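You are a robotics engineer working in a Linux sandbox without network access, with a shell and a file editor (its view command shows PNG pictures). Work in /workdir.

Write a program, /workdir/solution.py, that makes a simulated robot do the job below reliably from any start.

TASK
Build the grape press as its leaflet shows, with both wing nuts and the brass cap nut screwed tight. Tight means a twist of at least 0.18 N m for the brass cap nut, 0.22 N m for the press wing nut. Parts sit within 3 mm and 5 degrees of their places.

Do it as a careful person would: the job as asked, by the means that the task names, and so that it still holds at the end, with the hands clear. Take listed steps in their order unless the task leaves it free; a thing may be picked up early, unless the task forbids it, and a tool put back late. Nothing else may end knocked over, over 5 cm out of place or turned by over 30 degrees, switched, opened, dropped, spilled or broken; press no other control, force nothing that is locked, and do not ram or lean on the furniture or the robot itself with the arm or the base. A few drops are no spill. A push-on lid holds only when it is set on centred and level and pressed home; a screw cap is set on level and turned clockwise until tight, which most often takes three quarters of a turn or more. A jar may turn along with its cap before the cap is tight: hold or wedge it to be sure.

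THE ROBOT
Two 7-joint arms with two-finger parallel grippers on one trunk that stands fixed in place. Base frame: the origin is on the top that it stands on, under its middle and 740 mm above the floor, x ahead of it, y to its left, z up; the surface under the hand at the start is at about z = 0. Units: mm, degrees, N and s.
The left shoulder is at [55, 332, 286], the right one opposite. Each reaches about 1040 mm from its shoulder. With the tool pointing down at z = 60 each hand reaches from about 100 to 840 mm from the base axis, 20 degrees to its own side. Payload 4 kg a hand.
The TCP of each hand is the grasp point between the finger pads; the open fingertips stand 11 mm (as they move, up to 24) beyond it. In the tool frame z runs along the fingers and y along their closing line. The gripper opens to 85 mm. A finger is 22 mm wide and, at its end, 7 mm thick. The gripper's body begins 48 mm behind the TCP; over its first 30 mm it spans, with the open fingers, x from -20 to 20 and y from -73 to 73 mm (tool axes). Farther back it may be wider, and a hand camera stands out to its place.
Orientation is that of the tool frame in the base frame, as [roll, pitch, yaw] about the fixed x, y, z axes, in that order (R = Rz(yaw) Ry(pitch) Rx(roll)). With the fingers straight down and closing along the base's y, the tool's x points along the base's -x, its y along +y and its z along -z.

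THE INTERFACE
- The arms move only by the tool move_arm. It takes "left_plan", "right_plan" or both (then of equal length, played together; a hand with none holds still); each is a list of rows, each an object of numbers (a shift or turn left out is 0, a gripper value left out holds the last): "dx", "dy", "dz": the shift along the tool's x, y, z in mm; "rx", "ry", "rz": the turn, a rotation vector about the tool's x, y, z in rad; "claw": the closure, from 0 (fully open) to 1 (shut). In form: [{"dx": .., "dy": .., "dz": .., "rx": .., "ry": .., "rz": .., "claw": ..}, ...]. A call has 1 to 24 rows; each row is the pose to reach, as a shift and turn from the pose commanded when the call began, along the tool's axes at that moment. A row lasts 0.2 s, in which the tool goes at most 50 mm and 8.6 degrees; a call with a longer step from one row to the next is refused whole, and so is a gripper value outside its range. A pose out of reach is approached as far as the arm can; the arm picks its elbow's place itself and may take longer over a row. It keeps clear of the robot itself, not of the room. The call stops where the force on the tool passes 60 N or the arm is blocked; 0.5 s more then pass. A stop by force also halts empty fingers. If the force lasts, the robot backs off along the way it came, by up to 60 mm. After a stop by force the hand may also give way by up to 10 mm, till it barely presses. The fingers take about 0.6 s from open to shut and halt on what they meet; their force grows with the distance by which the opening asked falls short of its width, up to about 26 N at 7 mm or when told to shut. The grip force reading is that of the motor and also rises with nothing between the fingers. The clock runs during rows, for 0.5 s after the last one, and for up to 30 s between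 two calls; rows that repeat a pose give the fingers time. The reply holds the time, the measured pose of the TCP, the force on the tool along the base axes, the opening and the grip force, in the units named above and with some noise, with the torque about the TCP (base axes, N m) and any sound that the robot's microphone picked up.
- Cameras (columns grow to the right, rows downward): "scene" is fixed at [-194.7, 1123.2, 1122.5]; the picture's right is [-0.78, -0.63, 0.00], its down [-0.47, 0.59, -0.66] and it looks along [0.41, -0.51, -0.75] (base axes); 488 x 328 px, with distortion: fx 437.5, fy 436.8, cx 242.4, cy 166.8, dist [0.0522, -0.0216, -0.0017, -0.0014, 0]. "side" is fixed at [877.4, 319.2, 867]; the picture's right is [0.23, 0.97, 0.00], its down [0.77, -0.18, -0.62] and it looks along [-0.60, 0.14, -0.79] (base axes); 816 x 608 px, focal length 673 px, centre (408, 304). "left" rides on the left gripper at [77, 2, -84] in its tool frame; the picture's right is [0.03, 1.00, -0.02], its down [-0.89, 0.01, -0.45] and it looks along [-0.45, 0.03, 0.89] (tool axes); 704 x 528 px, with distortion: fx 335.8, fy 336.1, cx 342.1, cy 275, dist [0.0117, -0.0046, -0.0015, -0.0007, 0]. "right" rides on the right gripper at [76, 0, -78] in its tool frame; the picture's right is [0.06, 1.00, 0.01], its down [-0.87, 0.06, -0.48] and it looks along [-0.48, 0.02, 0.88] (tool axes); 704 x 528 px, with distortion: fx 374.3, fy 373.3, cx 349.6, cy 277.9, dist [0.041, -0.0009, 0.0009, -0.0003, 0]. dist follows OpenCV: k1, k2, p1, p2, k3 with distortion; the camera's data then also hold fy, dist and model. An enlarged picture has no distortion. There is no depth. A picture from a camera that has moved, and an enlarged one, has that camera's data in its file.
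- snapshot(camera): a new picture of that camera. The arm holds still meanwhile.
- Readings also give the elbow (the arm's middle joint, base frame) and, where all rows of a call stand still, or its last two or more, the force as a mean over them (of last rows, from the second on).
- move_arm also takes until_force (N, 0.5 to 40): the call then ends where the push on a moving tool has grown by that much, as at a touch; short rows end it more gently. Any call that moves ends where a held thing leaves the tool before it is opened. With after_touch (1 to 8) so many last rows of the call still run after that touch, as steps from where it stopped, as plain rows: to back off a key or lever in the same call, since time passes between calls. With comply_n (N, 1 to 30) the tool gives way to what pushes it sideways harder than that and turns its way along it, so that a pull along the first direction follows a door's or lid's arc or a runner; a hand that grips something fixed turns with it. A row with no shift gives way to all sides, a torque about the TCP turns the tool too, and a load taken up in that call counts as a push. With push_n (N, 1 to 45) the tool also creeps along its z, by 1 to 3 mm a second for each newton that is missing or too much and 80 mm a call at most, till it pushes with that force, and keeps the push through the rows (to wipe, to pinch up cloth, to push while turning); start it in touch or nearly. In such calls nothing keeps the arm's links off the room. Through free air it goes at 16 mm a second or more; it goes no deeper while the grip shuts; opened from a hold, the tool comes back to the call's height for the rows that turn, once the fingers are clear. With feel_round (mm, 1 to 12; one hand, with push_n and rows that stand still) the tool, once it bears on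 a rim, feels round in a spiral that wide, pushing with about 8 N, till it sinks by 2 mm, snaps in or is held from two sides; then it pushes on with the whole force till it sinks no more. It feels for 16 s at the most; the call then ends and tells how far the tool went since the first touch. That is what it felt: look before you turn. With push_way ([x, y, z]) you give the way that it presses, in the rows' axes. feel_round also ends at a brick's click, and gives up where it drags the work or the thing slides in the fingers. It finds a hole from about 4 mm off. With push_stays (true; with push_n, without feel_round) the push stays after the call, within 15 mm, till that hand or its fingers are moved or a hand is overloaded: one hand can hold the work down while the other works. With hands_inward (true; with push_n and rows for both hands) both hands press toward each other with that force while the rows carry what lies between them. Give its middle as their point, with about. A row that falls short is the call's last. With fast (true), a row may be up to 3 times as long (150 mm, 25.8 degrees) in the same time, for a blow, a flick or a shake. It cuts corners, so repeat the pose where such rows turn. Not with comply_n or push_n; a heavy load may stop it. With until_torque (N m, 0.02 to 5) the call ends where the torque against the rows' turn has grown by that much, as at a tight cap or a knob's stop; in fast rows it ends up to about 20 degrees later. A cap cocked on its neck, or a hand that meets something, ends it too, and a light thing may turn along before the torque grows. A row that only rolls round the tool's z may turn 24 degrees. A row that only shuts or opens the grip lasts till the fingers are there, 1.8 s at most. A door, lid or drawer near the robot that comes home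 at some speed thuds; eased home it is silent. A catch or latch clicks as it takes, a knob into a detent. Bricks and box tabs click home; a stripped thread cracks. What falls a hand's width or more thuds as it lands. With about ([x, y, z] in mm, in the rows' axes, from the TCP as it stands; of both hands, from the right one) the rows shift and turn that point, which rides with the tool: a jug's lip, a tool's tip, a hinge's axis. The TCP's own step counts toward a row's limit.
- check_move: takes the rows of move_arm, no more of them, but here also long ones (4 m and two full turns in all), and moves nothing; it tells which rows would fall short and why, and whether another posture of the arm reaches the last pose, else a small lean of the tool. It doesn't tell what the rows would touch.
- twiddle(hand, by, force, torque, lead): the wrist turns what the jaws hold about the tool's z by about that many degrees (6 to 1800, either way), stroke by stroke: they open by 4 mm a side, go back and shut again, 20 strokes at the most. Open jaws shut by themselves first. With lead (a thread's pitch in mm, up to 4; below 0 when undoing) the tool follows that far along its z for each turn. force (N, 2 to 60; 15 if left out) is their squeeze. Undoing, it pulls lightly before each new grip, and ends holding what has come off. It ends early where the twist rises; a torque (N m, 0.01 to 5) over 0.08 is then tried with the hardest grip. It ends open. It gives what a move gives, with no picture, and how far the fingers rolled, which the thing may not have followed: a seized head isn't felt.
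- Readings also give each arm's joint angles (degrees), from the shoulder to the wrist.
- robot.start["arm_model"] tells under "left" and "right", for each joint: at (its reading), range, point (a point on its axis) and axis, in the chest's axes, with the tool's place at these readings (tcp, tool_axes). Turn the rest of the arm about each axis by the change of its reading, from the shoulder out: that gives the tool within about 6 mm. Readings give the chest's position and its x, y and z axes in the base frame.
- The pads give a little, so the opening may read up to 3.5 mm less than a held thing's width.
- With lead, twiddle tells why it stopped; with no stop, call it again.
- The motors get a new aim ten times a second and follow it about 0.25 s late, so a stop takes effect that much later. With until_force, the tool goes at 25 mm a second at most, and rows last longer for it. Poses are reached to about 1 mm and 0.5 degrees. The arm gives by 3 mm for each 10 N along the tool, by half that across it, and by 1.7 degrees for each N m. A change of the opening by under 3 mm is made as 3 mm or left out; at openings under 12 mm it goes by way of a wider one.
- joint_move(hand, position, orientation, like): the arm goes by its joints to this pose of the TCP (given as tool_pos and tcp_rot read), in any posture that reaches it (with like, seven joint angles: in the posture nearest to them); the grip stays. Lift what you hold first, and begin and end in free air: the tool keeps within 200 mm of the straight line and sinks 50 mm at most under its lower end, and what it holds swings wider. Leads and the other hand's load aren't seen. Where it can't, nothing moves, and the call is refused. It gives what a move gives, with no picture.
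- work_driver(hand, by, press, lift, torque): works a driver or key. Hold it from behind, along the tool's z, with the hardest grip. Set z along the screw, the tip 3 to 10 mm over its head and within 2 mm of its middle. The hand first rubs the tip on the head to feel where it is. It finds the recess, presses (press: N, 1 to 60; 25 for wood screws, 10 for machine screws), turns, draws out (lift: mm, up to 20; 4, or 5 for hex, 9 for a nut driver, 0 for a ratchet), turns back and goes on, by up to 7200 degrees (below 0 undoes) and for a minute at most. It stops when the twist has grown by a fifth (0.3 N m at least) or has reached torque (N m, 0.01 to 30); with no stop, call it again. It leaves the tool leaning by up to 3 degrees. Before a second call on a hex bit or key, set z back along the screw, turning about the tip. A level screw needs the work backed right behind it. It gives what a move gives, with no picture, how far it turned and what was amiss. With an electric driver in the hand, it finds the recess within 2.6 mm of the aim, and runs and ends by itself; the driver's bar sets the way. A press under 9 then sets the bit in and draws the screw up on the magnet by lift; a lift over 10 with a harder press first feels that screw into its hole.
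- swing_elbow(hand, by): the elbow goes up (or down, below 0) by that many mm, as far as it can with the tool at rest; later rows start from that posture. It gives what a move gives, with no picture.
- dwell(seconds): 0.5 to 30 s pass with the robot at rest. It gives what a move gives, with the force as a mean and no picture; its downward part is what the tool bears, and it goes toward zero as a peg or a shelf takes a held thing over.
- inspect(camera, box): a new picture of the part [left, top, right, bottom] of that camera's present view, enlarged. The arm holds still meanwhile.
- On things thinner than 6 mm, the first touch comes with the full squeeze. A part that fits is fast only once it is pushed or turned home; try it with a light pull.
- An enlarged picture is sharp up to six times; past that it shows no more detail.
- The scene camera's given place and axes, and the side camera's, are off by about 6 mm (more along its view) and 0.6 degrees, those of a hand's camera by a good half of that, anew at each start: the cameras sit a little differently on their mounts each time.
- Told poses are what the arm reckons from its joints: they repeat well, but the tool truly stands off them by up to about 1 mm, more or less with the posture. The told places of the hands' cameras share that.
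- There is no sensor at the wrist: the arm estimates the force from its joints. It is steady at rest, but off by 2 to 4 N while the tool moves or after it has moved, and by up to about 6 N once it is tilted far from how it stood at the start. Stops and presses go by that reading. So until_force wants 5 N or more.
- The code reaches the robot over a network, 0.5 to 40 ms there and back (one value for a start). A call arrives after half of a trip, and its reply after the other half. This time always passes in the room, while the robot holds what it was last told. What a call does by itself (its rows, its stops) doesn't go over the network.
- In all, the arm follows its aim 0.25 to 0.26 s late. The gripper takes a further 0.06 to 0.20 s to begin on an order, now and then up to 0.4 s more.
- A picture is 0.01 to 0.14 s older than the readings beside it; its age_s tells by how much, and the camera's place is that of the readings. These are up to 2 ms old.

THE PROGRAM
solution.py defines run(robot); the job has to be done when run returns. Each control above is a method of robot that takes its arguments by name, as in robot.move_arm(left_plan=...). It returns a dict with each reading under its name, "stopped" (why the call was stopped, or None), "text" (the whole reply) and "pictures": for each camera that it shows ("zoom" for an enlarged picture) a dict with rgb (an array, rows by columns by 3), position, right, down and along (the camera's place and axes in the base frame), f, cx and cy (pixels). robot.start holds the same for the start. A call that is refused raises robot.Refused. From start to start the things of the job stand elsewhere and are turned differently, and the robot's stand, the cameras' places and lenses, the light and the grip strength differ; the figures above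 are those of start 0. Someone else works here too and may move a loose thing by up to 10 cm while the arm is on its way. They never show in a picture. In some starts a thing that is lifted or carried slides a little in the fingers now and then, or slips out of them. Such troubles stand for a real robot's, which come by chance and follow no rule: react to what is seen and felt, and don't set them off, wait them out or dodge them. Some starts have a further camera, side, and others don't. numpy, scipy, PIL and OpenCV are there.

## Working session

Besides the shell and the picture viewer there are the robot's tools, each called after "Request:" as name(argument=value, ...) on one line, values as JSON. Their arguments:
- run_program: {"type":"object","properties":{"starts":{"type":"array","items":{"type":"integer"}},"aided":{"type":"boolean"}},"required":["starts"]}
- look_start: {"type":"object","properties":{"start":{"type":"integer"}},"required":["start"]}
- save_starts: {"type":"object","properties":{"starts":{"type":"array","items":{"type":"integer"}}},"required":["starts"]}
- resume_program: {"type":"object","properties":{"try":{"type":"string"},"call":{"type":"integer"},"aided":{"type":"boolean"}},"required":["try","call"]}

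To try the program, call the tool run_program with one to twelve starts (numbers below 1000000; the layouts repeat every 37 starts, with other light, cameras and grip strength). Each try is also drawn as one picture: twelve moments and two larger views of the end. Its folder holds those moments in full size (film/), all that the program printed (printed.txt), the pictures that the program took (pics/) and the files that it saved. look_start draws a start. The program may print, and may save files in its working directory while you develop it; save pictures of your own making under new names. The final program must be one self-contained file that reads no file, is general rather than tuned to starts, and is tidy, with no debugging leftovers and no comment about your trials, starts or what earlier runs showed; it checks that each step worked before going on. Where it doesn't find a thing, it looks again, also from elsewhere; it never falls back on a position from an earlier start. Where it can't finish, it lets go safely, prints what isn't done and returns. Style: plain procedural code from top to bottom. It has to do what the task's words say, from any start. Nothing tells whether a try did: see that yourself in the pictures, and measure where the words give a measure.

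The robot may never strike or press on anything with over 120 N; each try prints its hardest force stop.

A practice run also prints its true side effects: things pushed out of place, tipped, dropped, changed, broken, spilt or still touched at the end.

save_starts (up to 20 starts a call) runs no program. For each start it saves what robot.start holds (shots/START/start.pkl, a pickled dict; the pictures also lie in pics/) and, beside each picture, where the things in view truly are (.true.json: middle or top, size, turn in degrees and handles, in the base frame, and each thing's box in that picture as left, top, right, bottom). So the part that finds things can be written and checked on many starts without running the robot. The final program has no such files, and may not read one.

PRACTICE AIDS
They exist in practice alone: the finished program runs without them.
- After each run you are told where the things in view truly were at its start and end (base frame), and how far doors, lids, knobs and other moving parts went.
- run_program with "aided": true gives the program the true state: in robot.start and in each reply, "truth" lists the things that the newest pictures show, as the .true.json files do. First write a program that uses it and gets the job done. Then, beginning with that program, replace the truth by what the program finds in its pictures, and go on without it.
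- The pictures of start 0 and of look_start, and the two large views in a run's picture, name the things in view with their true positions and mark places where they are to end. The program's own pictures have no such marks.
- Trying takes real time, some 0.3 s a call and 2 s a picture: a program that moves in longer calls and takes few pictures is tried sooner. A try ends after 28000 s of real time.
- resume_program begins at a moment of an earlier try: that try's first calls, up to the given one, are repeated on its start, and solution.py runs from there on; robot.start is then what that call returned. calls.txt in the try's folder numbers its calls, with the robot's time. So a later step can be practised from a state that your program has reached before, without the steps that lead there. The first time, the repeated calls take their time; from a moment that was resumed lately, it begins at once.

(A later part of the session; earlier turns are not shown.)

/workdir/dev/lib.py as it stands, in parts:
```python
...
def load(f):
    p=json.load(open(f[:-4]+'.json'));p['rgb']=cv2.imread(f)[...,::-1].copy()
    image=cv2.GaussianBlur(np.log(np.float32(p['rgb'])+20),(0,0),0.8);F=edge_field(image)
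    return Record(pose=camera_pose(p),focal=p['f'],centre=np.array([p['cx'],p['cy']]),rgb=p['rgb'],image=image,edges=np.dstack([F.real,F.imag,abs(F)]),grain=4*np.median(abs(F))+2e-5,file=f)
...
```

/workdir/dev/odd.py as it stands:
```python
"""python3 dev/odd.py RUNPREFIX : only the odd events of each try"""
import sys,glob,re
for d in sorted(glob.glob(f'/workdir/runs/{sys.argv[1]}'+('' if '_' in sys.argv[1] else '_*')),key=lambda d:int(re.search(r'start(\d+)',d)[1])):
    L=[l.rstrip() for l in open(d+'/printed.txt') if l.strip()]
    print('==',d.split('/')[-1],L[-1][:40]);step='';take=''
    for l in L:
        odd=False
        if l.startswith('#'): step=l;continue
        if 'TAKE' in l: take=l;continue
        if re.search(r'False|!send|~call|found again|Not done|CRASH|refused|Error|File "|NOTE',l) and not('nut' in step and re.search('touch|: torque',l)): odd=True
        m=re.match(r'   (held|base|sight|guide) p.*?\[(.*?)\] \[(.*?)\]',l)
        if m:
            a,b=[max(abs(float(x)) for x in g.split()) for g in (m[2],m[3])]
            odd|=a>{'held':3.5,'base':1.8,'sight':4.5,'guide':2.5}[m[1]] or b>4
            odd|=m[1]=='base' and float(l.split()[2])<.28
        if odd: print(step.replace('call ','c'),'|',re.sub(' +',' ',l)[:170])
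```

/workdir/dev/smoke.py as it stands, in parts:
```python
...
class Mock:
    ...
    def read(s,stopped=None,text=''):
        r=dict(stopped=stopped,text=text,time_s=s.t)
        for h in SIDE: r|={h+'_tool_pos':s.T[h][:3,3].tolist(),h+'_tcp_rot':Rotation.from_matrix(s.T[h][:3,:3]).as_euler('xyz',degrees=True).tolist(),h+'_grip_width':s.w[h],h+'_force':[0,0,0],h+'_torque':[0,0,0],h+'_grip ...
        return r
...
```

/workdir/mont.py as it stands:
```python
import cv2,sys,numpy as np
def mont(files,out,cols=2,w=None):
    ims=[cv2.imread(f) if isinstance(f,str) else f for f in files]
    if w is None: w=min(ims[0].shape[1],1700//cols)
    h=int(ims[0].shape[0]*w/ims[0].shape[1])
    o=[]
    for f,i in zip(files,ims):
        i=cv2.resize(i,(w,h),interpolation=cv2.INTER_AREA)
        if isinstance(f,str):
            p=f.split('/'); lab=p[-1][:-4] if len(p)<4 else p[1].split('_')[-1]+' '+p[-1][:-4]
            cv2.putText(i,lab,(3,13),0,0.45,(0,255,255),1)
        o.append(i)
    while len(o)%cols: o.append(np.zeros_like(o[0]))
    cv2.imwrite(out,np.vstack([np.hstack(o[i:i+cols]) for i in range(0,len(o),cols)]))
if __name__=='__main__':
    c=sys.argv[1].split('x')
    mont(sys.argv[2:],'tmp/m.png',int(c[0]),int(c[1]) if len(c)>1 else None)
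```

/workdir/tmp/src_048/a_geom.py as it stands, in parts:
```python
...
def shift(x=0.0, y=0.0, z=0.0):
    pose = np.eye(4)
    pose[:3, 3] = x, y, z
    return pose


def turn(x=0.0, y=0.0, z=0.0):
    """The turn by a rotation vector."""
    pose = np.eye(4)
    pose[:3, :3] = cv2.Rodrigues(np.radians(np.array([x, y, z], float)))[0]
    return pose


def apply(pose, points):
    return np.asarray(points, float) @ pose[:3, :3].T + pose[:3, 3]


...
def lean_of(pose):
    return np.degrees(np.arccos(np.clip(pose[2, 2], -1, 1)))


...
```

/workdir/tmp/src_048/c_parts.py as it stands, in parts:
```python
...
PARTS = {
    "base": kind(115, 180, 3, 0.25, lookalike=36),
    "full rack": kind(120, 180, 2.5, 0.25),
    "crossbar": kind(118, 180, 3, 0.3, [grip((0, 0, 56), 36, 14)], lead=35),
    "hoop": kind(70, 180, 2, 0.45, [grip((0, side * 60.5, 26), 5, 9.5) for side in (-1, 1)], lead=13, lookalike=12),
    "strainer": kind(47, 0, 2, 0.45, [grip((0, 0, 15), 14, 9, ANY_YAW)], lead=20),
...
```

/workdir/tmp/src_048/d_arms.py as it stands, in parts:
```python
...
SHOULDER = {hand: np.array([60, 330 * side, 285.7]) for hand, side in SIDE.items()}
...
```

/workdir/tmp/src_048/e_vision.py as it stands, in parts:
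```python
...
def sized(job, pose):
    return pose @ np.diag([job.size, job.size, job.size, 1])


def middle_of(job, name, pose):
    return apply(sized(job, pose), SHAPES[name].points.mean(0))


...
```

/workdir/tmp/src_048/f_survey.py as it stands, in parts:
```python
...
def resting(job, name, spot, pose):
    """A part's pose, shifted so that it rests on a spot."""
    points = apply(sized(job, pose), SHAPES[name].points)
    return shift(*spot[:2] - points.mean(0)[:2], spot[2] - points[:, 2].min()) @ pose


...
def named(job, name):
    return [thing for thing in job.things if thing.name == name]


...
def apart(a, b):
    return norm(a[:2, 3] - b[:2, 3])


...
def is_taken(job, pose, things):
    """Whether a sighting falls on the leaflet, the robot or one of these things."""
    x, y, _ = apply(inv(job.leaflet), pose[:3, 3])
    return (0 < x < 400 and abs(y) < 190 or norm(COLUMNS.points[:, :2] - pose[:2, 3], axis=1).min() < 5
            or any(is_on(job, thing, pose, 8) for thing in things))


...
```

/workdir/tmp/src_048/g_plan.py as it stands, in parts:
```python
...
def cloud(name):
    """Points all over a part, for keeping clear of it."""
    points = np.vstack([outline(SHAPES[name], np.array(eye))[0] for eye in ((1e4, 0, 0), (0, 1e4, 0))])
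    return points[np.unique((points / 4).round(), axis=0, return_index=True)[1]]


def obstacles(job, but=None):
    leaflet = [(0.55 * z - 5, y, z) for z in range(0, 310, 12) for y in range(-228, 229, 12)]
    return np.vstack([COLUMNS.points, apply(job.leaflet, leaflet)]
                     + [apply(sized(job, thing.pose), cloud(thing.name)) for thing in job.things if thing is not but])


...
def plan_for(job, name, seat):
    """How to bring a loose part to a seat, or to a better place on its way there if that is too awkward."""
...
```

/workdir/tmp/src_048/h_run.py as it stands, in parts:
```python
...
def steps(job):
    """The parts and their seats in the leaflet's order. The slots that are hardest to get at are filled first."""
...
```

```bash
cd /workdir && cat src/h_run.py; cat dev/x_inj.py dev/x_log.py
```

```text
# ---------------------------------------------------------------- keeping track of the parts

ON_SEAT = (2, 2, 0.7, 1.5, 1.5, 3)


def close_look(job, hand, name, pose):
    return look(job, hand, middle_of(job, name, pose), view_radius(name))


def sight(job, hand, part, spread=None):
    """A close look at a part; tells whether it was seen near its known pose, and corrects that."""
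    facts, screens, fallen = PARTS[part.name], bodies(job, but=part), is_fallen(part.pose)
    picture, stave = close_look(job, hand, part.name, part.pose), part.name == "stave" and not fallen
    level = not stave and is_near(part.pose, lying(job, part.name, part.pose), 4, 1)
    spread = np.array(spread or (ON_TABLE if level else IN_RACK)) * (1, 1, 1, 1, 1, facts.period > 0 or fallen)
    found = locate(job, picture, part.name, part.pose, 6 if stave else 12, 90 if facts.lookalike else 12, spread, 2, screens)
    best = best_of(found + [fit_round(job, [picture], part.name, guess, np.minimum(spread, (2, 2, 2, 2, 2, 8)), screens)
                            for guess in (leanings(part.pose) if stave else [part.pose])])
    if best.score < facts.sure or best.share < 0.4:
        return False
    part.pose = best.pose @ turn(z=180 * (abs(yaw_of(inv(part.pose) @ best.pose)) > 90))
    return True


def sight_held(job, plan):
    """Sinks a little and measures how the part sits in the fingers; it may have slid along the pads and swung between them.

    Only the edges that keep their place in the picture while the hand sinks are the part's."""
    name, hand, screens = plan.part.name, plan.hand, bodies(job, but=plan.part)
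    before = close_look(job, hand, name, tool_pose(job, hand) @ plan.held)
    move(job, hand, shift(z=-30) @ tool_pose(job, hand), 15)
    picture = take_picture(job, hand, before.frame)
    picture.edges = np.where(before.edges[..., 2:] < picture.edges[..., 2:], before.edges, picture.edges)
    firm = 2 if name == "hoop" else 0.5
    twist = {"wing nut": 8, "hoop": 0.3}.get(name, 2 * (PARTS[name].period > 0))
    spread = (2, 2, 1, *((firm, 3) if abs(plan.grasp.tool[1, 1]) > 0.7 else (3, firm)), twist)
    best = fit_round(job, [picture], name, picture.tool @ plan.held, spread, screens)
    if best.score < PARTS[name].sure + 0.2:
        pinch = shift(z=fingertip(plan.grasp.width) - 6)
        slides = [pinch @ shift(x, 0, z) @ turn(y=angle) @ inv(pinch) @ plan.held
                  for x, z, angle in itertools.product((-5, 0, 5), (0, 5, 10), range(-16, 17, 8))]
        for held in slides + [plan.held @ turn(z=twist * steps) for steps in (-3, -2, 2, 3)]:
            slid = fit(job, [picture], name, picture.tool @ held, spread, 2, screens)
            if slid.score > best.score + 0.03:
                best = slid
    if best.score < 0.75 * PARTS[name].sure:
        return False
    plan.held = inv(picture.tool) @ best.pose
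    return True


def sight_started(job, plan):
    """Measures, without backing off, how far a part has gone onto its seat; tells whether it was seen there."""
    name = plan.part.name
    picture = close_look(job, plan.hand, name, plan.goal)
    best = best_of(fit_round(job, [picture], name, shift(z=z) @ plan.goal, (2, 2, 2, 2, 2, 0.3)) for z in (0, 5, 10))
    if best.score > PARTS[name].sure:
        plan.part.pose, plan.held = best.pose, inv(picture.tool) @ best.pose
    return best.score > PARTS[name].sure


def move_base(job, pose):
    """Notes the base's pose, and with it the poses of the parts that sit on it."""
    for thing in job.things:
        if thing.seat is not None:
            thing.pose = placed_on(job, pose, thing.seat)


def sight_seat(job, plan):
    """Measures the goal from where the hand is now, by the thing that takes the part; tells whether that was there."""
    facts, on_base = PARTS[plan.part.name], inv(job.base.pose) @ plan.goal
    host = min(named(job, facts.host), key=lambda thing: apart(thing.pose, plan.goal))
    if plan.seat[2, 3] > 150:
        picture = look(job, plan.hand, plan.goal[:3, 3], facts.radius + 45)
    else:
        picture = look(job, plan.hand, apply(job.base.pose, (0, 0, 60)), 140)
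    spread = (2, 2, 0.3, 0.02, 0.02, 0.5 * (host.name != "washer"))
    best = fit_round(job, [picture], host.name, host.pose, spread, bodies(job, but=host))
    if best.score > PARTS[host.name].sure:
        move_base(job, best.pose @ inv(host.pose) @ job.base.pose)
        plan.goal = job.base.pose @ on_base
    return best.score > PARTS[host.name].sure or best.share < 0.15


# ---------------------------------------------------------------- handling parts

def holds(job, plan):
    return max(plan.grasp.width - 4, 2) < opening(job, plan.hand) < plan.grasp.width + 3


def take(job, plan):
    """Grips the part, if it still lies where it was planned for."""
    hand, part, grasp = plan.hand, plan.part, plan.grasp
    part.pose = plan.source
    if visit(job, hand, part.pose @ grasp.before @ shift(z=-HOVER)):
        set_opening(job, hand, 85)
        if not sight(job, hand, part):
            find_again(job, part, part.pose)
        if not is_near(plan.source, part.pose, 6, 8):
            return False
        tool = part.pose @ grasp.before
        set_opening(job, hand, grasp.open)
        if move(job, hand, tool @ shift(z=-35)) and move(job, hand, tool, 5, until_force=12):
            picture = close_look(job, hand, part.name, part.pose)
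            best = fit_round(job, [picture], part.name, part.pose, AT_REST, bodies(job, but=part))
            if best.score > 0.6 * PARTS[part.name].sure:
                pinched = apply(inv(picture.tool) @ best.pose, grasp.centre) * (1, 0, 1)
                plan.source, plan.held = best.pose, shift(*pinched - apply(inv(grasp.tool), grasp.centre)) @ inv(grasp.tool)
                set_opening(job, hand, 0)
                if holds(job, plan):
                    return True
                set_opening(job, hand, grasp.open)
        move(job, hand, tool @ shift(z=-HOVER))
    job.failed.append((hand, part.pose @ grasp.before))
    return False


def lower(job, plan, goal, lead):
    """Lowers the held part till it bears on something, eases off, and tells how far it stays above the goal."""
    hand, tool, here = plan.hand, goal @ inv(plan.held), tool_pose(job, plan.hand)
    above = shift(z=(here - tool)[2, 3]) @ tool
    if not follow(job, hand, paced(line(here, above), 15) + paced(line(above, shift(z=lead + 5) @ tool), 15)):
        return UNFIT
    if move(job, hand, shift(z=-1.5) @ tool, 3, until_force=12):
        here = tool_pose(job, hand)
        follow(job, hand, [shift(z=(here - tool)[2, 3] + 1.5) @ here])
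    return (tool_pose(job, hand) - tool)[2, 3]


def insert(job, plan):
    """Carries the held part to the press and tells whether it got onto its seat, or is ready to be fastened there."""
    hand, name = plan.hand, plan.part.name
    lead = PARTS[name].lead * job.size
    for go, aside in zip((travel, move, move, move, move), ((0, 0), (0, 1.5), (0, -1.5), (1.5, 0), (-1.5, 0))):
        if not (holds(job, plan) and go(job, hand, shift(z=PARTS[name].hover) @ plan.goal @ inv(plan.held))):
            break
        plan.part.pose = tool_pose(job, hand) @ plan.held
        if not sight_seat(job, plan):
            find_again(job, job.base, job.base.pose)
            move_base(job, job.base.pose)
            return False
        if not (holds(job, plan) and sight_held(job, plan)):
            break
        if name == "hoop" or lower(job, plan, plan.goal @ shift(*aside), lead) < (lead + 3 if "nut" in name else 7):
            return holds(job, plan)
    if holds(job, plan):
        job.failed.append((hand, plan.goal @ plan.grasp.tool))
    return False


def set_down(job, plan, place):
    """Carries the held part to a place on the table or in the rack, and tells whether it rests there."""
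    plan.seat, plan.goal = None, place
    hover = shift(z=PARTS[plan.part.name].hover) @ place @ inv(plan.held)
    if not ((visit(job, plan.hand, hover) or is_near(tool_pose(job, plan.hand), hover, 40, 10)) and holds(job, plan)):
        return False
    return lower(job, plan, place, 22) < 12


def carry(job, plan):
    """Lifts the held part and tells whether it got onto the press; else it is set down on its way there, or put back."""
    inserted, places = False, [plan.source] if plan.seat is not None else [plan.goal, plan.source]
    try:
        move(job, plan.hand, shift(z=40) @ tool_pose(job, plan.hand), 12)
        inserted = plan.seat is not None and insert(job, plan)
    finally:
        for place in places:
            if inserted or not holds(job, plan) or set_down(job, plan, place):
                break
    return inserted


def let_go(job, plan):
    """Opens the fingers and backs off; tells whether the part was left upright at its goal or its source, and notes its pose."""
    hand, part = plan.hand, plan.part
    part.pose = tool_pose(job, hand) @ plan.held
    places = [place for place in (plan.goal, plan.source) if apart(part.pose, place) < 20 and not is_fallen(place)]
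    if places and not is_started(part, plan.goal):
        part.pose = places[0] @ turn(z=yaw_of(inv(places[0]) @ part.pose))
    set_opening(job, hand, max(plan.grasp.open, opening(job, hand)))
    if tool_pose(job, hand)[2, 3] < TRAVEL_HEIGHT - HOVER:
        move(job, hand, tool_pose(job, hand) @ shift(z=-HOVER), 25)
    return len(places) > 0


def press_hoop(job, plan):
    """Presses the hoop onto the staves and centres it. Held by one lug, it has to be leaned to its far side and stirred."""
    hand, lug, rows = plan.hand, shift(*plan.grasp.centre), np.arange(1, 97)
    leans = np.interp(rows, (6, 30, 84, 94), (0, 5, 5, 0)) * np.sign(plan.grasp.centre[1])
    stirs = np.interp(rows, (6, 18, 76, 86), (0, 3, 3, 0)) * np.exp(1j * np.pi * rows / 6)
    for depth in (13.5, 15, 17, 19):
        height = min((tool_pose(job, hand) @ plan.held - plan.goal)[2, 3], 18)
        move(job, hand, shift(z=height) @ plan.goal @ inv(plan.held), 15)
        heights = np.interp(rows, (0, 6, 40, 84, 94), (height, height / 2, -depth, -depth, -1))
        follow(job, hand, [plan.goal @ shift(stir.real, stir.imag, z) @ lug @ turn(x=lean) @ inv(lug) @ inv(plan.held)
                           for z, lean, stir in zip(heights, leans, stirs)], until_force=30)
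        if not sight_started(job, plan):
            break
        height = (plan.part.pose - plan.goal)[2, 3]
        if height < 1.5 and lean_of(plan.part.pose) < 2:
            if holds(job, plan):
                move(job, hand, shift(z=height) @ plan.goal @ inv(plan.held), 1)
            return True
        if not holds(job, plan):
            break
    return False


def screw_wing_nut(job, plan):
    """Turns the held wing nut down by half turns. It is tight when the torque rises with its wings against the pads."""
    hand, held = plan.hand, plan.held
    held = turn(z=-wrap(yaw_of(held), 180)) @ shift(*-held[:3, 3]) @ held
    held[:3, 3] = plan.held[:3, 3]
    first = nut = tool_pose(job, hand) @ held
    begin, stops = wrap(yaw_of(inv(nut) @ plan.goal) - 105) + 105, 0
    for _ in range(26):
        angles = np.linspace(0, np.clip(225 - begin, 10, 180), 25)[1:]
        rows = [{"rz": float(np.radians(angle)), "dz": float(STUD_PITCH * angle / 360)} for angle in angles]
        pushing = {"push_n": 6} if nut[2, 3] > first[2, 3] - 1 else {}
        ran = send(job, hand, rows, about=held[:3, 3].tolist(), until_torque=0.6, **pushing)
        set_opening(job, hand, 62)
        picture = look(job, hand, nut[:3, 3], 45)
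        unslipped = picture.tool @ held
        best = best_of(fit(job, [picture], "wing nut", unslipped @ turn(z=lag), (2, 2, 2, 1, 1, 8), 1.5) for lag in range(-24, 57, 8))
        if best.score < PARTS["wing nut"].sure:
            return False
        nut, plan.held = best.pose, inv(picture.tool) @ best.pose
        stops = stops + 1 if not ran and yaw_of(inv(unslipped) @ nut) > 24 else 0
        if stops == 2:
            return True
        start = shift(*first[:2, 3], nut[2, 3]) @ turn(z=yaw_of(plan.goal))
        now, begin = wrap(yaw_of(inv(unslipped) @ start) - 105) + 105, wrap(yaw_of(inv(nut) @ start) - 75, 180) + 75
        way_back = [start @ turn(z=-angle) @ inv(held) for angle in np.linspace(now, begin, 12)]
        follow(job, hand, way_back, fast=True)
        follow(job, hand, way_back[-1:])
        set_opening(job, hand, 0)
    return False


def screw_cap_nut(job, plan):
    """Turns the held cap nut down till it has twice borne the torque. The fingertips are kept off the handle."""
    lowest, stops = shift(z=4) @ plan.goal @ inv(plan.held), 0
    for _ in range(10):
        job.reading = job.robot.twiddle(hand=plan.hand, by=680, force=20, torque=0.35, lead=SPINDLE_PITCH)
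        borne = re.search(r"torque asked|at about ([\d.]+) N m", job.reading["stopped"] or "")
        stops += bool(borne) and float(borne[1] or 0.35) > 0.2
        if stops == 2:
            return sight_started(job, plan)
        here = tool_pose(job, plan.hand)
        move(job, plan.hand, shift(z=max(0, (lowest - here)[2, 3])) @ here)
    return False


def is_seated(plan):
    """Whether the part is at its goal. A nut is judged by its height, as tightening it may shift the whole press."""
    part, middle = plan.part, shift(*SHAPES[plan.part.name].points.mean(0))
    if "nut" in part.name:
        return is_started(part, plan.goal) and abs((part.pose - plan.goal)[2, 3]) < 3
    return is_near(part.pose @ middle, plan.goal @ middle, 3, 5)


def mount(job, name, seat):
    """Puts a part on its seat, and tries again till it is seen to sit there."""
    fasten = {"hoop": press_hoop, "wing nut": screw_wing_nut, "cap nut": screw_cap_nut}.get(name)
    for _ in range(16):
        plan = plan_for(job, name, seat)
        if not take(job, plan):
            continue
        part = plan.part
        try:
            inserted = plan.seat is not None and is_started(part, plan.goal) or carry(job, plan)
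            fast = not fasten or inserted and fasten(job, plan)
        finally:
            known = let_go(job, plan)
        if not (known and sight(job, plan.hand, part, ON_SEAT if inserted else None)):
            find_again(job, part, plan.source)
        elif inserted and not is_seated(plan):
            sight_seat(job, plan)
        if plan.seat is not None and fast and is_seated(plan):
            part.seat = seat @ turn(z=yaw_of(inv(job.base.pose @ seat) @ part.pose))
            move_base(job, job.base.pose)
            return
    raise Stuck(f"the {name} could not be fitted")


# ---------------------------------------------------------------- the job

def new_job(robot):
    job = Record(robot=robot, reading=robot.start, cameras={}, size=1.0, things=[], views_used=[], failed=[],
                 base=Record(name="base", pose=None, seat=np.eye(4)))
    for hand in SIDE:
        shot = robot.start["pictures"][hand]
        told = inv(tool_pose(job, hand)) @ camera_pose(shot)
        job.cameras[hand] = Record(told=told, mount=told, focal=shot["f"], centre=np.array([shot["cx"], shot["cy"]]),
                                   frame=np.array(shot["rgb"].shape[1::-1]))
    job.hand = min(SIDE, key=lambda hand: tool_pose(job, hand)[1, 3] * SIDE[hand])
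    return job


def steps(job):
    """The parts and their seats in the leaflet's order. The slots that are hardest to get at are filled first."""
    def stretch(seat):
        return abs(min(apart(placed_on(job, job.base.pose, seat), shift(*shoulder)) for shoulder in SHOULDER.values()) - 480)

    slots = [turn(z=36 * slot) @ shift(SLOT_RADIUS, 0, FLOOR) @ turn(z=90) for slot in range(10)]
    return ([("strainer", shift(z=FLOOR))]
            + [("stave", slot) for slot in slots[::5] + sorted(slots[1:5] + slots[6:], key=stretch, reverse=True)]
            + [("hoop", shift(z=117)), ("crossbar", shift(z=116))]
            + [("washer", shift(side * POST, 0, 176)) for side in (1, -1)]
            + [("wing nut", shift(side * POST, 0, 184)) for side in (1, -1)]
            + [("handle", shift(z=194)), ("cap nut", shift(z=208))])


def run(robot):
    job = new_job(robot)
    try:
        for _ in range(3):
            find_base(job)
            if calibrate(job):
                break
        else:
            raise Stuck("the base could not be measured")
        survey(job)
        find_staves(job)
        for name, seat in steps(job):
            mount(job, name, seat)
    except (Stuck, robot.Refused) as reason:
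        loose = [thing.name for thing in job.things if thing.seat is None and "rack" not in thing.name]
        print(f"Not done, as {reason}. Still to be fitted:", ", ".join(loose) or "all parts")
    for hand in sorted(SIDE, key=lambda hand: hand != job.hand):
        with contextlib.suppress(robot.Refused):
            park(job, hand)

# ======== dev: deliberate drops
_I=Record(todo=None,armed=False,k=-1,n=0,s=0)
_DROPS=lambda r:[*r.choice(range(1,11),2,False),r.choice([15,16]),r.choice([13,14,18,17])]
_i0,_s0,_m0,_se0,_t0=insert,send,mount,search,take
def insert(job,plan):
    if _I.k in _I.todo: _I.todo.remove(_I.k);_I.armed=True
    try: return _i0(job,plan)
    finally: _I.armed=False
def send(job,hand,rows,**k):
    if _I.armed and tool_pose(job,hand)[2,3]>340:
        _I.armed=False;n=min(len(rows),max(2,int(_I.r.uniform(0,.85)*len(rows))+2))
        rows=[dict(r) for r in rows[:n]];rows[max(0,n-3)]['claw']=float(np.clip(1-(opening(job,hand)+8)/85,0,1))
        _s0(job,hand,rows);_s0(job,hand,[{'claw':.3}]);_s0(job,hand,[{'claw':1}]);job.reading['stopped']='stopped in INJECTED drop'
        return False
    return _s0(job,hand,rows,**k)
def search(*a):
    _I.s+=1
    if _I.s>7: raise Stuck('dev: too many searches')
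    return _se0(*a)
def take(job,plan):
    _I.n+=1
    if _I.n>8: raise Stuck('dev: too many takes')
    return _t0(job,plan)
def mount(job,name,seat):
    if _I.todo is None: _I.r=np.random.default_rng(int(job.size*1e6));_I.todo=_DROPS(_I.r)
    _I.k+=1;_I.n=_I.s=0
    try: _m0(job,name,seat)
    except Stuck as e:
        print('   NOTE GAVE UP',e)
        if name=='stave':
            loose=[t for t in named(job,name) if t.seat is None];bad=max(loose,key=lambda t:apart(t.pose,named(job,'rack')[0].pose)+10*lean_of(t.pose)+t.pose[2,3])
            job.things=[t for t in job.things if t is not bad]
        elif name!='wing nut': raise

# ======== dev logging
import time as _t, pickle as _pk
np.set_printoptions(suppress=True,linewidth=200,precision=2)
_L=Record(n=0,pics=[],fits=[],t0=_t.time(),job=None,depth=0,calls=0)
def _ps(T): return '(%.1f %.1f %.1f y%.1f l%.1f)'%(*T[:3,3],yaw_of(T),lean_of(T) if T[2,2]>-.3 else 180-lean_of(T))
def _wrap(name,after=None,before=None):
    if name not in globals(): return
    f=globals()[name]
    def g(*a,**k):
        if before: before(*a,**k)
        r=f(*a,**k)
        if after: after(r,*a,**k)
        return r
    globals()[name]=g
def _pic(p,job,hand,frame):
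    p.n=_L.n;_L.n+=1;_L.pics.append(dict(hand=hand,tool=p.tool,pose=p.pose,w=opening(job,hand),size=job.size,things=[(t.name,t.pose.copy()) for t in job.things]))
_wrap('take_picture',_pic)
_wrap('fit',lambda r,job,p,name,guess,spread,*a,**k:_L.fits.append((p[0].n,name,guess,r.pose,r.score,r.share,job.size,spread)))
def _send(r,job,hand,rows,**k):
    if not r or 'out of reach' in job.reading['text']: print('   !send c%d t%.1f'%(_L.calls,job.reading['time_s']),hand,len(rows),*k,(job.reading['stopped'] or '').split(';')[0][11:90].replace(' (%s hand)'%hand,'').replace('the force on the tool changed by as much as was asked','touch').replace('the torque grew by the amount asked','torque'),*[l.split('can:')[1] for l in job.reading['text'].split('\n') if 'out of reach' in l],_ps(tool_pose(job,hand)),np.round(job.reading[hand+'_joint angles']).astype(int) if 'out of reach' in job.reading['text'] else '')
_wrap('send',_send)
def _st(job): return '[t%.0f w%.0f p%d]'%(job.reading['time_s'],_t.time()-_L.t0,_L.n)
_wrap('new_job',lambda r,*a:setattr(_L,'job',r))
_wrap('find_base',lambda r,job:print(_st(job),'base',_ps(job.base.pose),job.size))
_wrap('least_squares',lambda r,*a,**k:print('  calib n',len(r.fun)//6-2,'rms',np.sqrt((r.fun[:-12].reshape(-1,6)**2).mean(0)),r.x))
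_wrap('calibrate',lambda r,job:print(_st(job),'calibrated',r,_ps(job.base.pose),'%.4f'%job.size))
_wrap('survey',lambda r,job:print(_st(job),'survey','leaflet',_ps(job.leaflet),*[t.name+_ps(t.pose) for t in job.things]))
_wrap('find_staves',lambda r,job:print(_st(job),'staves',*[_ps(t.pose) for t in job.things if t.name=='stave']))
def _tk(job,plan): print(_st(job),'TAKE',plan.part.name,_ps(plan.source),plan.hand,'cost %.1f w %.0f'%(plan.cost,plan.grasp.width),'tilt',plan.grasp.tilt,_ps(plan.source@plan.grasp.before),'->',_ps(plan.goal@plan.grasp.tool))
_wrap('take',lambda r,job,plan:print('   took t%.1f'%job.reading['time_s'],r,'w %.1f'%(opening(job,plan.hand)-plan.grasp.width),job.reading[plan.hand+'_gripper_force'],job.reading[plan.hand+'_force']),_tk)
def _best(name): return max([f for f in _L.fits if f[0]==_L.n-1 and f[1]==name],key=lambda f:f[4])
def _d(A,B): E=inv(A)@B;return '%s %s'%(E[:3,3].round(1),turn_of(E).round(1))
_wrap('sight',lambda r,job,hand,part,*a:print('   sight p%d'%(_L.n-1),r,'%.2f sh %.2f'%_best(part.name)[4:6],_d(_L.was,_best(part.name)[3])),lambda job,hand,part,*a:setattr(_L,'was',part.pose))
_wrap('sight_held',lambda r,job,plan:print('   held p%d %.2f sh %.2f'%(_L.n-1,*_best(plan.part.name)[4:6]),_d(_L.was,plan.held),'w %.1f'%(opening(job,plan.hand)-plan.grasp.width)),lambda job,plan:setattr(_L,'was',plan.held))
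_wrap('sight_seat',lambda r,job,plan:print('   base p%d %.2f sh %.2f'%(_L.n-1,*_best(_L.fits[-1][1])[4:6]),_d(_L.was,job.base.pose)),lambda job,plan:setattr(_L,'was',job.base.pose))
_wrap('find_again',lambda r,job,part,src:_se(job,part) or print(_st(job),'  found again',part.name,_ps(part.pose)))
def _se(job,part):
    B={}
    for n,s in _L.set:
        if n not in B or s.score>B[n].score: B[n]=s
    _L.set=[]
    if B: print(_st(job),'  NOTE search',_L.spot[:2].round(),*['p%d %.2f/%.1f %s L%.0f'%(n,s.score,s.share,middle_of(job,part.name,s.pose).round().astype(int),lean_of(s.pose)) for n,s in B.items()])
_L.set=[]
_wrap('search',None,lambda job,name,spot,o:(_se(job,Record(name=name)),setattr(_L,'spot',spot)))
_wrap('find_again',None,lambda job,part,src:(setattr(_L,'spot',src[:3,3]),setattr(_L,'set',[])))
_wrap('settle',lambda r,job,P,*a:r.share>.45 and _L.set.append((min(p.n for p in P),r)))
_L.snaps=[];_L.moves=[];_L.sounds=[]
def _dump(j): return {k:v for k,v in vars(j).items() if k not in('robot','reading')}
def _snap(job,name,*a): print('#%d call %d %s'%(len(_L.snaps),_L.calls,name));_L.snaps.append((_L.calls,_pk.dumps(_dump(job))))
_wrap('mount',None,_snap)
def _ph(r,job,plan):
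    for n in range(_L.n0,_L.n):
        b=max([f for f in _L.fits if f[0]==n],key=lambda f:f[4]);print('   %spressed p%d %.2f'%('NOTE '*(n>_L.n0 or not r),n,b[4]),_d(plan.goal,b[3]),'w %.1f'%_L.pics[n]['w'])
_wrap('press_hoop',_ph,lambda job,plan:setattr(_L,'n0',_L.n))
_wrap('fit_round',lambda r,job,p,name,guess,spread,*a:spread is AT_REST and print('   guide p%d %.2f sh %.2f'%(p[0].n,r.score,r.share),_d(guess,r.pose)))
_wrap('screw_cap_nut',lambda r,job,plan:print('   tight',r,job.reading['stopped']))
def _sw(r,job,plan):
    o=[]
    for n in range(_L.n0,_L.n):
        F=[f for f in _L.fits if f[0]==n];b=max(F,key=lambda f:f[4]);o.append('%.1f/%d/%d'%((b[3][2,3]-job.base.pose[2,3])/job.size-184,yaw_of(inv(F[3][2])@b[3]),b[4]*100))
    print('   tight',r,*o)
_wrap('screw_wing_nut',_sw,lambda job,plan:setattr(_L,'n0',_L.n))
_wrap('lower',lambda r,job,plan,goal,lead:print('   short %.1f'%r,(tool_pose(job,plan.hand)-goal@inv(plan.held))[:2,3].round(1)))
def _sr(r,job,hand):
    if abs(_L.q[2])>=65: print('   straighten',hand,_ps(tool_pose(job,hand)),np.round(_L.q).astype(int),np.round(job.reading[hand+'_joint angles']).astype(int),job.reading['stopped'],'%.1fs'%(job.reading['time_s']-_L.tq))
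_wrap('straighten',_sr,lambda job,hand:(setattr(_L,'q',job.reading[hand+'_joint angles']),setattr(_L,'tq',job.reading['time_s'])))
_wrap('follow',lambda r,job,hand,poses,**k:_L.moves.append((hand,len(poses),k,r,_L.from_,poses[-1],tool_pose(job,hand),job.reading[hand+'_force'],_L.n)),lambda job,hand,poses,**k:setattr(_L,'from_',tool_pose(job,hand)))
class _R:
    def __init__(s,r): s.r=r;s.start=r.start;s.Refused=r.Refused
    def __getattr__(s,n):
        f=getattr(s.r,n)
        def g(**k):
            _L.calls+=1
            try: o=f(**k)
            except s.Refused as e: print('   refused',n,e);raise
            for l in o['text'].split('\n'):
                if 'sound' in l or 'thud' in l or 'crack' in l or 'microph' in l: print('   ~call',_L.calls,l)
            return o
        return g
_run=run
def run(robot):
    try: _run(_R(robot))
    except Exception:
        import traceback;print('CRASH',traceback.format_exc()[-900:])
    finally:
        j=_L.job
        _pk.dump(dict(pics=_L.pics,fits=_L.fits,job=_dump(j),snaps=_L.snaps,moves=_L.moves,calls=_L.calls),open('log.pkl','wb'))
        print(_st(j),'END');print(' '*3000)
```

View /workdir/tmp/m.png

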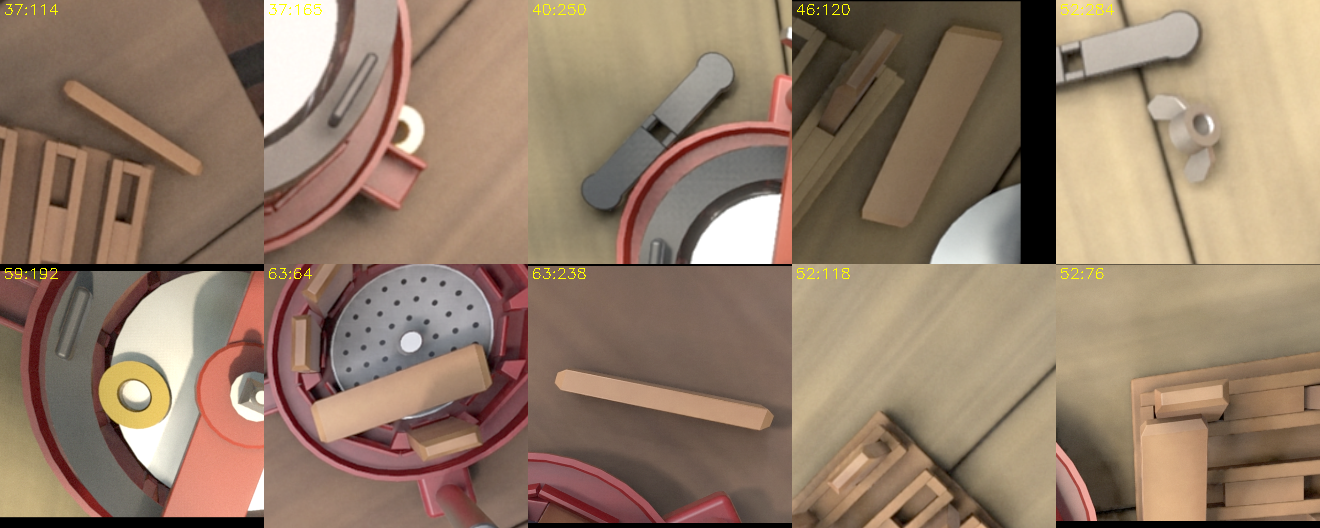

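```bash
cd /workdir && cat dev/lib.py dev/t16.py dev/ed.py dev/o.sh dev/smoke.sh; ls dev runs | head -150 | tr '\n' ' '
```

```text
import sys,glob,json,pickle,time;sys.path.insert(0,"/workdir")
for f_ in sorted(glob.glob('/workdir/src/*.py')): exec(compile(open(f_).read(),f_,'exec'))
from mont import mont
np.set_printoptions(suppress=True,linewidth=200,precision=2)
def load(f):
    p=json.load(open(f[:-4]+'.json'));p['rgb']=cv2.imread(f)[...,::-1].copy()
    image=cv2.GaussianBlur(np.log(np.float32(p['rgb'])+20),(0,0),0.8);F=edge_field(image)
    return Record(pose=camera_pose(p),focal=p['f'],centre=np.array([p['cx'],p['cy']]),rgb=p['rgb'],image=image,edges=np.dstack([F.real,F.imag,abs(F)]),grain=4*np.median(abs(F))+2e-5,file=f)
def truth(S):
    pts={}
    for f in glob.glob(f'/workdir/shots/{S%37}/pics/*.true.json'):
        t=json.load(open(f));t=t if isinstance(t,list) else t.get('things',t)
        for o in t: pts[(o['name'],tuple(o['centre']))]=o
    return list(pts.values())
def draw(job,pic,name,pose,im=None,col=(0,255,0),k=1,screens=()):
    if im is None: im=cv2.resize(pic.rgb[...,::-1].copy(),None,fx=k,fy=k)
    T=sized(job,pose);eye=pic.pose[:3,3];P=apply(T,outline(SHAPES[name],apply(inv(T),eye))[0]);P=P[~hidden_by([(SHAPES[name],T),*screens],P,eye)]
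    for u in project(pic,P): cv2.circle(im,tuple(np.round(((u+.5)*k-.5)*16).astype(int)),12,col,-1,cv2.LINE_AA,4)
    return im
def crop(pic,P,rad,size=120,im=None):
    u=project(pic,P);r=rad*pic.focal/norm(P-pic.pose[:3,3]);k=size/2/r
    return cv2.warpAffine(pic.rgb[...,::-1].copy() if im is None else im,np.array([[k,0,size/2-k*u[0]],[0,k,size/2-k*u[1]]]),(size,size))
def opened(run):
    run=glob.glob(f'/workdir/runs/{run}')[0];L=pickle.load(open(run+'/log.pkl','rb'));job=Record(**L['job']);F=sorted(glob.glob(run+'/pics/*zoom.png'),key=lambda f:int(f.split('/')[-1].split('_')[0]))
    F=F[len(F)-len(L['pics']):]
    def pic(n):
        p=load(F[n]);d=L['pics'][n];p.tool=d['tool'];p.hand=d['hand'];p.pose=d['tool']@job.cameras[p.hand].mount;p.pose0=d['pose'];p.fingers=(fingers(round(d['w'])),p.tool);p.n=n;p.things=d['things'];return p
    return job,L,pic
def ps(T): return '(%.1f %.1f %.1f y%.1f l%.1f)'%(*T[:3,3],yaw_of(T),lean_of(T) if T[2,2]>-.3 else 180-lean_of(T))
"""plans for the fallen parts of logged runs"""
import re
exec(open('/workdir/dev/lib.py').read())
for d in sorted(glob.glob('/workdir/runs/'+sys.argv[1])):
    r=d.split('/')[-1];job,L,pic=opened(r);job.failed=[];seen=set()
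    for l in open(d+'/printed.txt'):
        if l.startswith('#'): k=int(l.split()[0][1:])
        m=re.search(r' p(\d+)\] TAKE (.*?) \(.*? l([\d.]+)\)',l)
        if m and float(m[3])>20 and k not in seen:
            seen.add(k);job.things=[Record(name=n,pose=T,seat=None) for n,T in L['pics'][int(m[1])]['things']];job.base=job.things[0]
            t=time.time();p=plan_for(job,*steps(job)[k])
            print(r,k,m[2],'%.0fs'%(time.time()-t),ps(p.source),p.hand,'cost %.0f'%p.cost,p.grasp.tilt,'z%.0f'%p.grasp.centre[2],'->',ps(p.goal),flush=True)
def sub(f,a,b,n=1):
    f='/workdir/'+f;s=open(f).read();assert s.count(a)>=1,('missing',a);assert n==0 or s.count(a)==n,('count',s.count(a),a);open(f,'w').write(s.replace(a,b))
def fn(f,name,new):
    """replace top-level function"""
    import re
    f='/workdir/'+f;s=open(f).read();a=s.index('\ndef '+name+'(')+1;m=re.search(r'\n\n\n(?=\S)',s[a:]);b=a+m.start() if m else len(s.rstrip('\n'))
    s=s[:a]+new.strip('\n')+s[b:] if new.strip() else s[:a].rstrip('\n')+s[b:]
    open(f,'w').write(s)
#!/bin/sh
cd /workdir; for r in "$@"; do python3 dev/odd.py $r | grep -v -e '~call' -e 'found again' -e 'refused joint' -e 'took.*False w [4-8][0-9]' -e 'hoop |  pressed' | sed 's/^#\([0-9]*\) c[0-9]* /\1 /;s/NOTE //;s/ w[0-9]* p/ p/;s/!send c[0-9]* t[0-9.]* //;s/\/1.0//g' | tr -s ' ' | cut -c1-${W:-150}; done
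#!/bin/sh
cd /workdir; python3 dev/smoke.py "$@" 2>&1 | grep -v -e '^   sight' -e '^   held' -e '^   guide' -e '^   pressed' -e '^   base' -e '^   took.*True' -e '^   short' -e '^#' -e 'cost [0-4]\.' -e torque -e 'tight True' | cut -c1-200
dev: basic.py cr.py dims.py e1.py e2.py e3.py e3head.py e4.py e5.py e6head.py e7.py e8.py ed.py kin.py lib.py mkres.py models0.py o.sh odd.py ortho_all.py ov.py p.sh smoke.py smoke.sh stats.py t1.py t10.py t11.py t12.py t13.py t14.py t15.py t16.py t2.py t3.py t4.py t5.py t6.py t7.py t8.py t9.py v.py x_drop.py x_hoop.py x_inj.py x_log.py x_survey.py  runs: 003_start8 004_start8 005_start22 006_start22 007_start22 008_start17 009_start0 009_start1 009_start17 009_start2 009_start26 009_start3 009_start4 009_start5 009_start6 009_start7 009_start8 009_start9 010_start15 010_start3 010_start5 010_start9 011_start1 011_start3 011_start5 011_start9 012_start1 013_start1 014_start1 015_start1 016_start18 016_start3 016_start5 016_start9 017_start5 018_start5 019_start5 020_start5 021_start5 022_start1 023_start5 024_start0 024_start18 024_start3 024_start9 025_start1 025_start18 025_start3 025_start9 026_start0 026_start10 026_start11 026_start12 026_start13 026_start14 026_start2 026_start4 026_start5 026_start6 026_start7 026_start8 027_start2 028_start12 029_start12 030_start12 031_start12 032_start12 033_start12 034_start12 035_start12 036_start12 037_start12 038_start12 039_start12 040_start12 041_start15 041_start16 041_start19 041_start20 041_start21 041_start23 041_start24 041_start25 041_start27 041_start28 041_start29 041_start30 042_start30 043_start30 044_start16 045_start16 046_start15 047_start31 047_start32 047_start33 047_start34 047_start35 047_start36 048_start37 048_start40 
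```

```bash
cd /workdir && cat > dev/t17.py <<'E'
"""Monte Carlo: plans for parts dropped at random places; args: first last"""
exec(open('/workdir/dev/lib.py').read())
R=[d for d in sorted(glob.glob('/workdir/runs/041_*'))]
LS=[pickle.load(open(d+'/log.pkl','rb')) for d in R];LS=[L for L in LS if len(L['snaps'])>=19]
def case(i):
    r=np.random.default_rng(i);L=LS[i%len(LS)];k=r.choice([*range(1,11),13,14,15,16,15,16,17,18])
    job=Record(**pickle.loads(L['snaps'][k][1]));job.failed=[];name,seat=steps(job)[k]
    part=[t for t in named(job,name) if t.seat is None][0];P=obstacles(job,but=part)
    while True:
        t=r.uniform(0,1);spot=part.pose[:3,3]*t+job.base.pose[:3,3]*(1-t)+r.normal(0,70,3);spot[2]=job.base.pose[2,3]
        F=PARTS[name].falls+[(0,0)]*(name not in('stave','wing nut'))*3+[(90,0)]*(name=='stave')*2;lean,roll=F[r.integers(len(F))]
        pose=resting(job,name,spot,turn(z=r.uniform(0,360))@turn(x=lean)@turn(z=roll));Q=apply(sized(job,pose),cloud(name))
        N=P[norm(P-spot,axis=1)<120]
        if is_taken(job,pose,[t for t in job.things if t is not part and t is not job.base]) or apart(shift(*spot),job.base.pose)<88: continue
        if len(job.clutter) and norm(job.clutter-spot,axis=1).min()<40: continue
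        if len(N)==0 or norm(N[:,None]-Q,axis=2).min()>3: break
    part.pose=pose;return job,name,seat,part
if __name__=='__main__':
  for i in (range(int(sys.argv[1]),int(sys.argv[2])) if sys.argv[1]!='-' else map(int,sys.argv[2:])):
    job,name,seat,part=case(i);t=time.time();m=middle_of(job,name,part.pose)
    try: p=plan_for(job,name,seat);o='%s cost %.0f tilt %d open+%.0f at %s -> l%.0f'%('OTHER' if p.part is not part else 'seat' if p.seat is not None else 'move',p.cost,p.grasp.tilt,p.grasp.open-p.grasp.width,p.grasp.centre.round(),lean_of(p.goal))
    except Stuck: o='STUCK'
    print(i,name,'l%.0f'%lean_of(part.pose),m[:2].round(),'sh %.0f base %.0f'%(min(norm((s-m)[:2]) for s in SHOULDER.values()),apart(shift(*m),job.base.pose)),'%.0fs'%(time.time()-t),o,flush=True)
E
(timeout 560 python3 dev/t17.py 0 60 > tmp/mc0a.txt 2>&1 &) ; timeout 560 python3 dev/t17.py 60 120 > tmp/mc0b.txt 2>&1; sleep 5; cat tmp/mc0a.txt tmp/mc0b.txt | wc -l;  cat tmp/mc0a.txt tmp/mc0b.txt | grep -e STUCK -e 'l[19].*OTHER' -e 'cost [5-9][0-9]' -e Error
```

```text
66
1 stave l90 [283. 193.] sh 262 base 105 60s OTHER cost 2 tilt 0 open+14 at [ 0.  0. 80.] -> l0
3 wing nut l124 [ 412. -131.] sh 405 base 127 22s OTHER cost 4 tilt 20 open+14 at [0. 0. 7.] -> l0
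6 stave l90 [180. 415.] sh 147 base 133 51s OTHER cost 1 tilt 0 open+14 at [ 0.  0. 89.] -> l0
15 handle l0 [286. -23.] sh 381 base 100 1s STUCK
23 stave l90 [189.  83.] sh 279 base 95 55s OTHER cost 1 tilt 0 open+14 at [ 0.  0. 81.] -> l0
29 handle l0 [433. 217.] sh 389 base 96 1s STUCK
34 stave l90 [153.  35.] sh 309 base 118 55s OTHER cost 1 tilt 0 open+14 at [ 0.  0. 86.] -> l0
60 stave l90 [210. -87.] sh 285 base 107 55s OTHER cost 1 tilt 0 open+14 at [ 0.  0. 87.] -> l0
61 stave l90 [374. 328.] sh 314 base 88 61s OTHER cost 3 tilt 0 open+14 at [ 0.  0. 83.] -> l0
71 cap nut l180 [133. -42.] sh 297 base 192 51s STUCK
74 stave l90 [285.  37.] sh 369 base 105 53s OTHER cost 2 tilt 0 open+14 at [ 0.  0. 86.] -> l0
79 stave l90 [374. 124.] sh 376 base 101 55s OTHER cost 1 tilt 0 open+14 at [ 0.  0. 81.] -> l0
80 handle l0 [394. 148.] sh 380 base 113 1s STUCK
```

```bash
cd /workdir && cat dev/mkres.py dev/x_drop.py | head -70; dev/o.sh 048_start63 048_start46 | head -50; grep -n '^#' runs/048_start63/printed.txt | head -20
```

```text
"""python3 dev/mkres.py RUN STEP|end script.py : builds solution.py that resumes with the job state of that run"""
import sys,base64,subprocess,zlib
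exec(open('/workdir/dev/lib.py').read())
L=pickle.load(open(glob.glob(f'/workdir/runs/{sys.argv[1]}')[0]+'/log.pkl','rb'))
if sys.argv[2]=='end': J=pickle.dumps(L['job']);print('calls',L.get('calls'))
else:
    c,J=L['snaps'][int(sys.argv[2])];print('resume at call',c)
open('/workdir/tmp/x_res.py','w').write(f'''
import base64 as _b,zlib as _z,pickle as _pk
_STEP={sys.argv[2]!r}
def _state(robot):
    job=Record(**_pk.loads(_z.decompress(_b.b64decode({base64.b64encode(zlib.compress(J))!r}))))
    job.robot=robot;job.reading=robot.start
    if 'left_tool_pos' not in job.reading: job.reading=robot.dwell(seconds=0.5)
    _L.job=job
    return job
'''+open(sys.argv[3]).read())
subprocess.run(['/workdir/mk.sh','tmp/x_res.py','dev/x_log.py'])
def run(robot):
    job=_state(robot);job.hand='left'
    k=sum(t.seat is not None for t in job.things)-1
    name,seat=steps(job)[k]
    part=min([t for t in named(job,name) if t.seat is None],key=lambda t:apart(t.pose,tool_pose(job,'left')))
    set_opening(job,'left',85)
    find_again(job,part)
    mount(job,name,seat)
== 048_start63 [t3729 p441] END
5 stave | left 12 INJECTED drop (198.4 542.4 361.3 y2.8 l0.2)
5 stave | [t367 p64] search [122. 766.] p61 0.23/0.9 [117 776 58] L20
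5 stave | [t445 p71] search [199. 543.] p64 0.62 [210 544 50] L90 p68 0.43 [209 542 37] L94
5 stave | held p75 0.53 sh 1.00 [ 4.1 -0.3 -6. ] [ 0. -1.1 0.3] w 0.2
5 stave | left 10 until_force row 3: touch (200.3 506.3 147.9 y13.9 l1.2)
5 stave | left 9 until_force row 3: touch (201.3 505.0 147.9 y14.4 l1.5)
5 stave | held p81 0.28 sh 0.95 [-9.9 0. -4. ] [ 0. 7.8 -0. ] w 0.2
5 stave | left 9 until_force row 3: touch (204.0 508.7 150.6 y14.5 l5.8)
5 stave | held p84 0.58 sh 0.94 [12.3 -0.1 2.6] [-0.1 -9. 0.2] w 0.2
5 stave | left 9 until_force row 3: touch (198.0 506.0 150.0 y14.4 l2.7)
5 stave | left 9 until_force row 3: touch (201.8 507.0 149.9 y14.3 l3.1)
5 stave | left 10 until_force row 3: touch (197.0 507.1 143.9 y-166.1 l1.1)
5 stave | left 10 until_force row 3: touch (197.2 507.7 142.8 y-166.2 l1.6)
5 stave | left 10 until_force row 3: touch (196.3 504.8 142.0 y-166.2 l1.5)
5 stave | left 10 until_force row 3: touch (199.7 507.2 141.4 y-165.7 l1.9)
5 stave | left 10 until_force row 3: touch (195.9 506.1 140.6 y-166.2 l2.5)
5 stave | held p111 0.60 sh 1.00 [-2.1 0.1 -3.6] [0. 1.5 0.2] w 0.2
5 stave | left 10 until_force row 3: touch (196.3 507.1 147.1 y-165.6 l1.3)
5 stave | sight p115 False 0.28 sh 0.65 [-3.3 1.9 0. ] [-0.2 -0.7 1.5]
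5 stave | [t717 p119] search [ 54. 799.] p116 0.33/0.9 [ 62 789 51] L24
5 stave | [t794 p126] search [198. 506.] p119 0.37 [197 508 101] L0 p123 0.60 [197 508 100] L180
5 stave | held p130 0.30 sh 1.00 [-2.5 -0.2 -5. ] [-0. 3. -0.3] w 0.2
5 stave | left 8 row 7: the force on the tool passed its limit at 81 N (the readings (195.2 511.3 192.7 y-165.3 l3.4)
5 stave | held p139 0.28 sh 0.84 [ 3.6 -0.3 -8.7] [0.1 1.4 0.2] w 0.2
5 stave | left 7 row 7: the force on the tool passed its limit at 96 N (the readings (205.3 510.5 192.7 y14.6 l1.5)
5 stave | left 8 row 7: the force on the tool passed its limit at 80 N (the readings (198.1 511.8 192.7 y-166.3 l1.8)
5 stave | left 8 row 7: the force on the tool passed its limit at 84 N (the readings (200.4 512.3 192.6 y15.2 l1.2)
5 stave | sight p161 True 0.70 sh 0.93 [ 0.1 -1. -0.1] [-4.6 0.4 -0.2]
5 stave | GAVE UP dev: too many takes
6 stave | left 10 until_force row 4: touch (229.5 526.8 142.1 y50.1 l1.6)
6 stave | held p169 0.48 sh 1.00 [6. 0.1 1.3] [ 0.1 -4.6 0.1] w 0.2
6 stave | left 10 until_force row 4: touch (227.5 523.0 141.5 y50.2 l3.0)
6 stave | held p172 0.56 sh 1.00 [ 4.2 -0.1 1.4] [-0.1 -3.6 0.1] w 0.2
6 stave | left 10 until_force row 3: touch (224.2 524.9 140.7 y50.2 l6.8)
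7 stave | sight p177 False 0.16 sh 0.85 [-2.7 2.5 0. ] [ 0.4 -0.7 0.1]
7 stave | [t1196 p181] search [197. 508.] p178 0.08/0.7 [198 506 43] L0
7 stave | [t1274 p188] search [197. 508.] p181 0.60/0.9 [203 543 40] L102 p185 0.56 [204 542 44] L78
7 stave | left 11 INJECTED drop (27.5 727.9 360.7 y108.6 l0.2)
7 stave | [t1335 p193] search [-12. 756.] p190 0.18/0.8 [-11 757 43] L0
7 stave | [t1398 p200] search [ 27. 729.] p193 0.61 [ -5 828 2] L90 p197 0.73 [ -5 829 3] L90
7 stave | sight p202 False 0.04 sh 1.00 [0.5 1. 0.2] [ 4.8 -0.1 -4.6]
7 stave | [t1446 p206] search [ 31. 861.] p203 0.03 [ 2 828 1] L90
7 stave | [t1509 p213] search [359. 559.] p206 0.75 [325 505 2] L90 p210 0.60 [325 505 1] L90
7 stave | right 24 row 8: the held thing left the tool (278.2 244.0 360.0 y37.3 l0.2)
7 stave | [t1567 p218] search [331. 554.] p215 0.06 [326 506 1] L90
7 stave | [t1692 p234] search [272. 239.] p218 0.36/0.9 [307 117 1] L90 p222 0.36 [305 115 0] L90 p225 0.33 [349 112 3] L90 p228 0.35 [268 119 1] L90 
7 stave | [t1776 p241] search [272. 419.] p234 0.44/0.6 [ 80 502 9] L90 p238 0.52 [ 80 502 8] L90
10 stave | GAVE UP the stave is out of reach
11 hoop | sight p262 True 0.70 sh 1.00 [-0.8 0.4 -0.8] [ 0. 0. -70.7]
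10:#0 call 65 strainer
19:#1 call 88 stave
28:#2 call 112 stave
37:#3 call 136 stave
46:#4 call 161 stave
55:#5 call 186 stave
184:#6 call 531 stave
206:#7 call 576 stave
258:#8 call 819 stave
267:#9 call 843 stave
276:#10 call 868 stave
278:#11 call 868 hoop
300:#12 call 928 crossbar
309:#13 call 952 washer
356:#14 call 1139 washer
365:#15 call 1163 wing nut
401:#16 call 1335 wing nut
421:#17 call 1450 handle
430:#18 call 1476 cap nut
```

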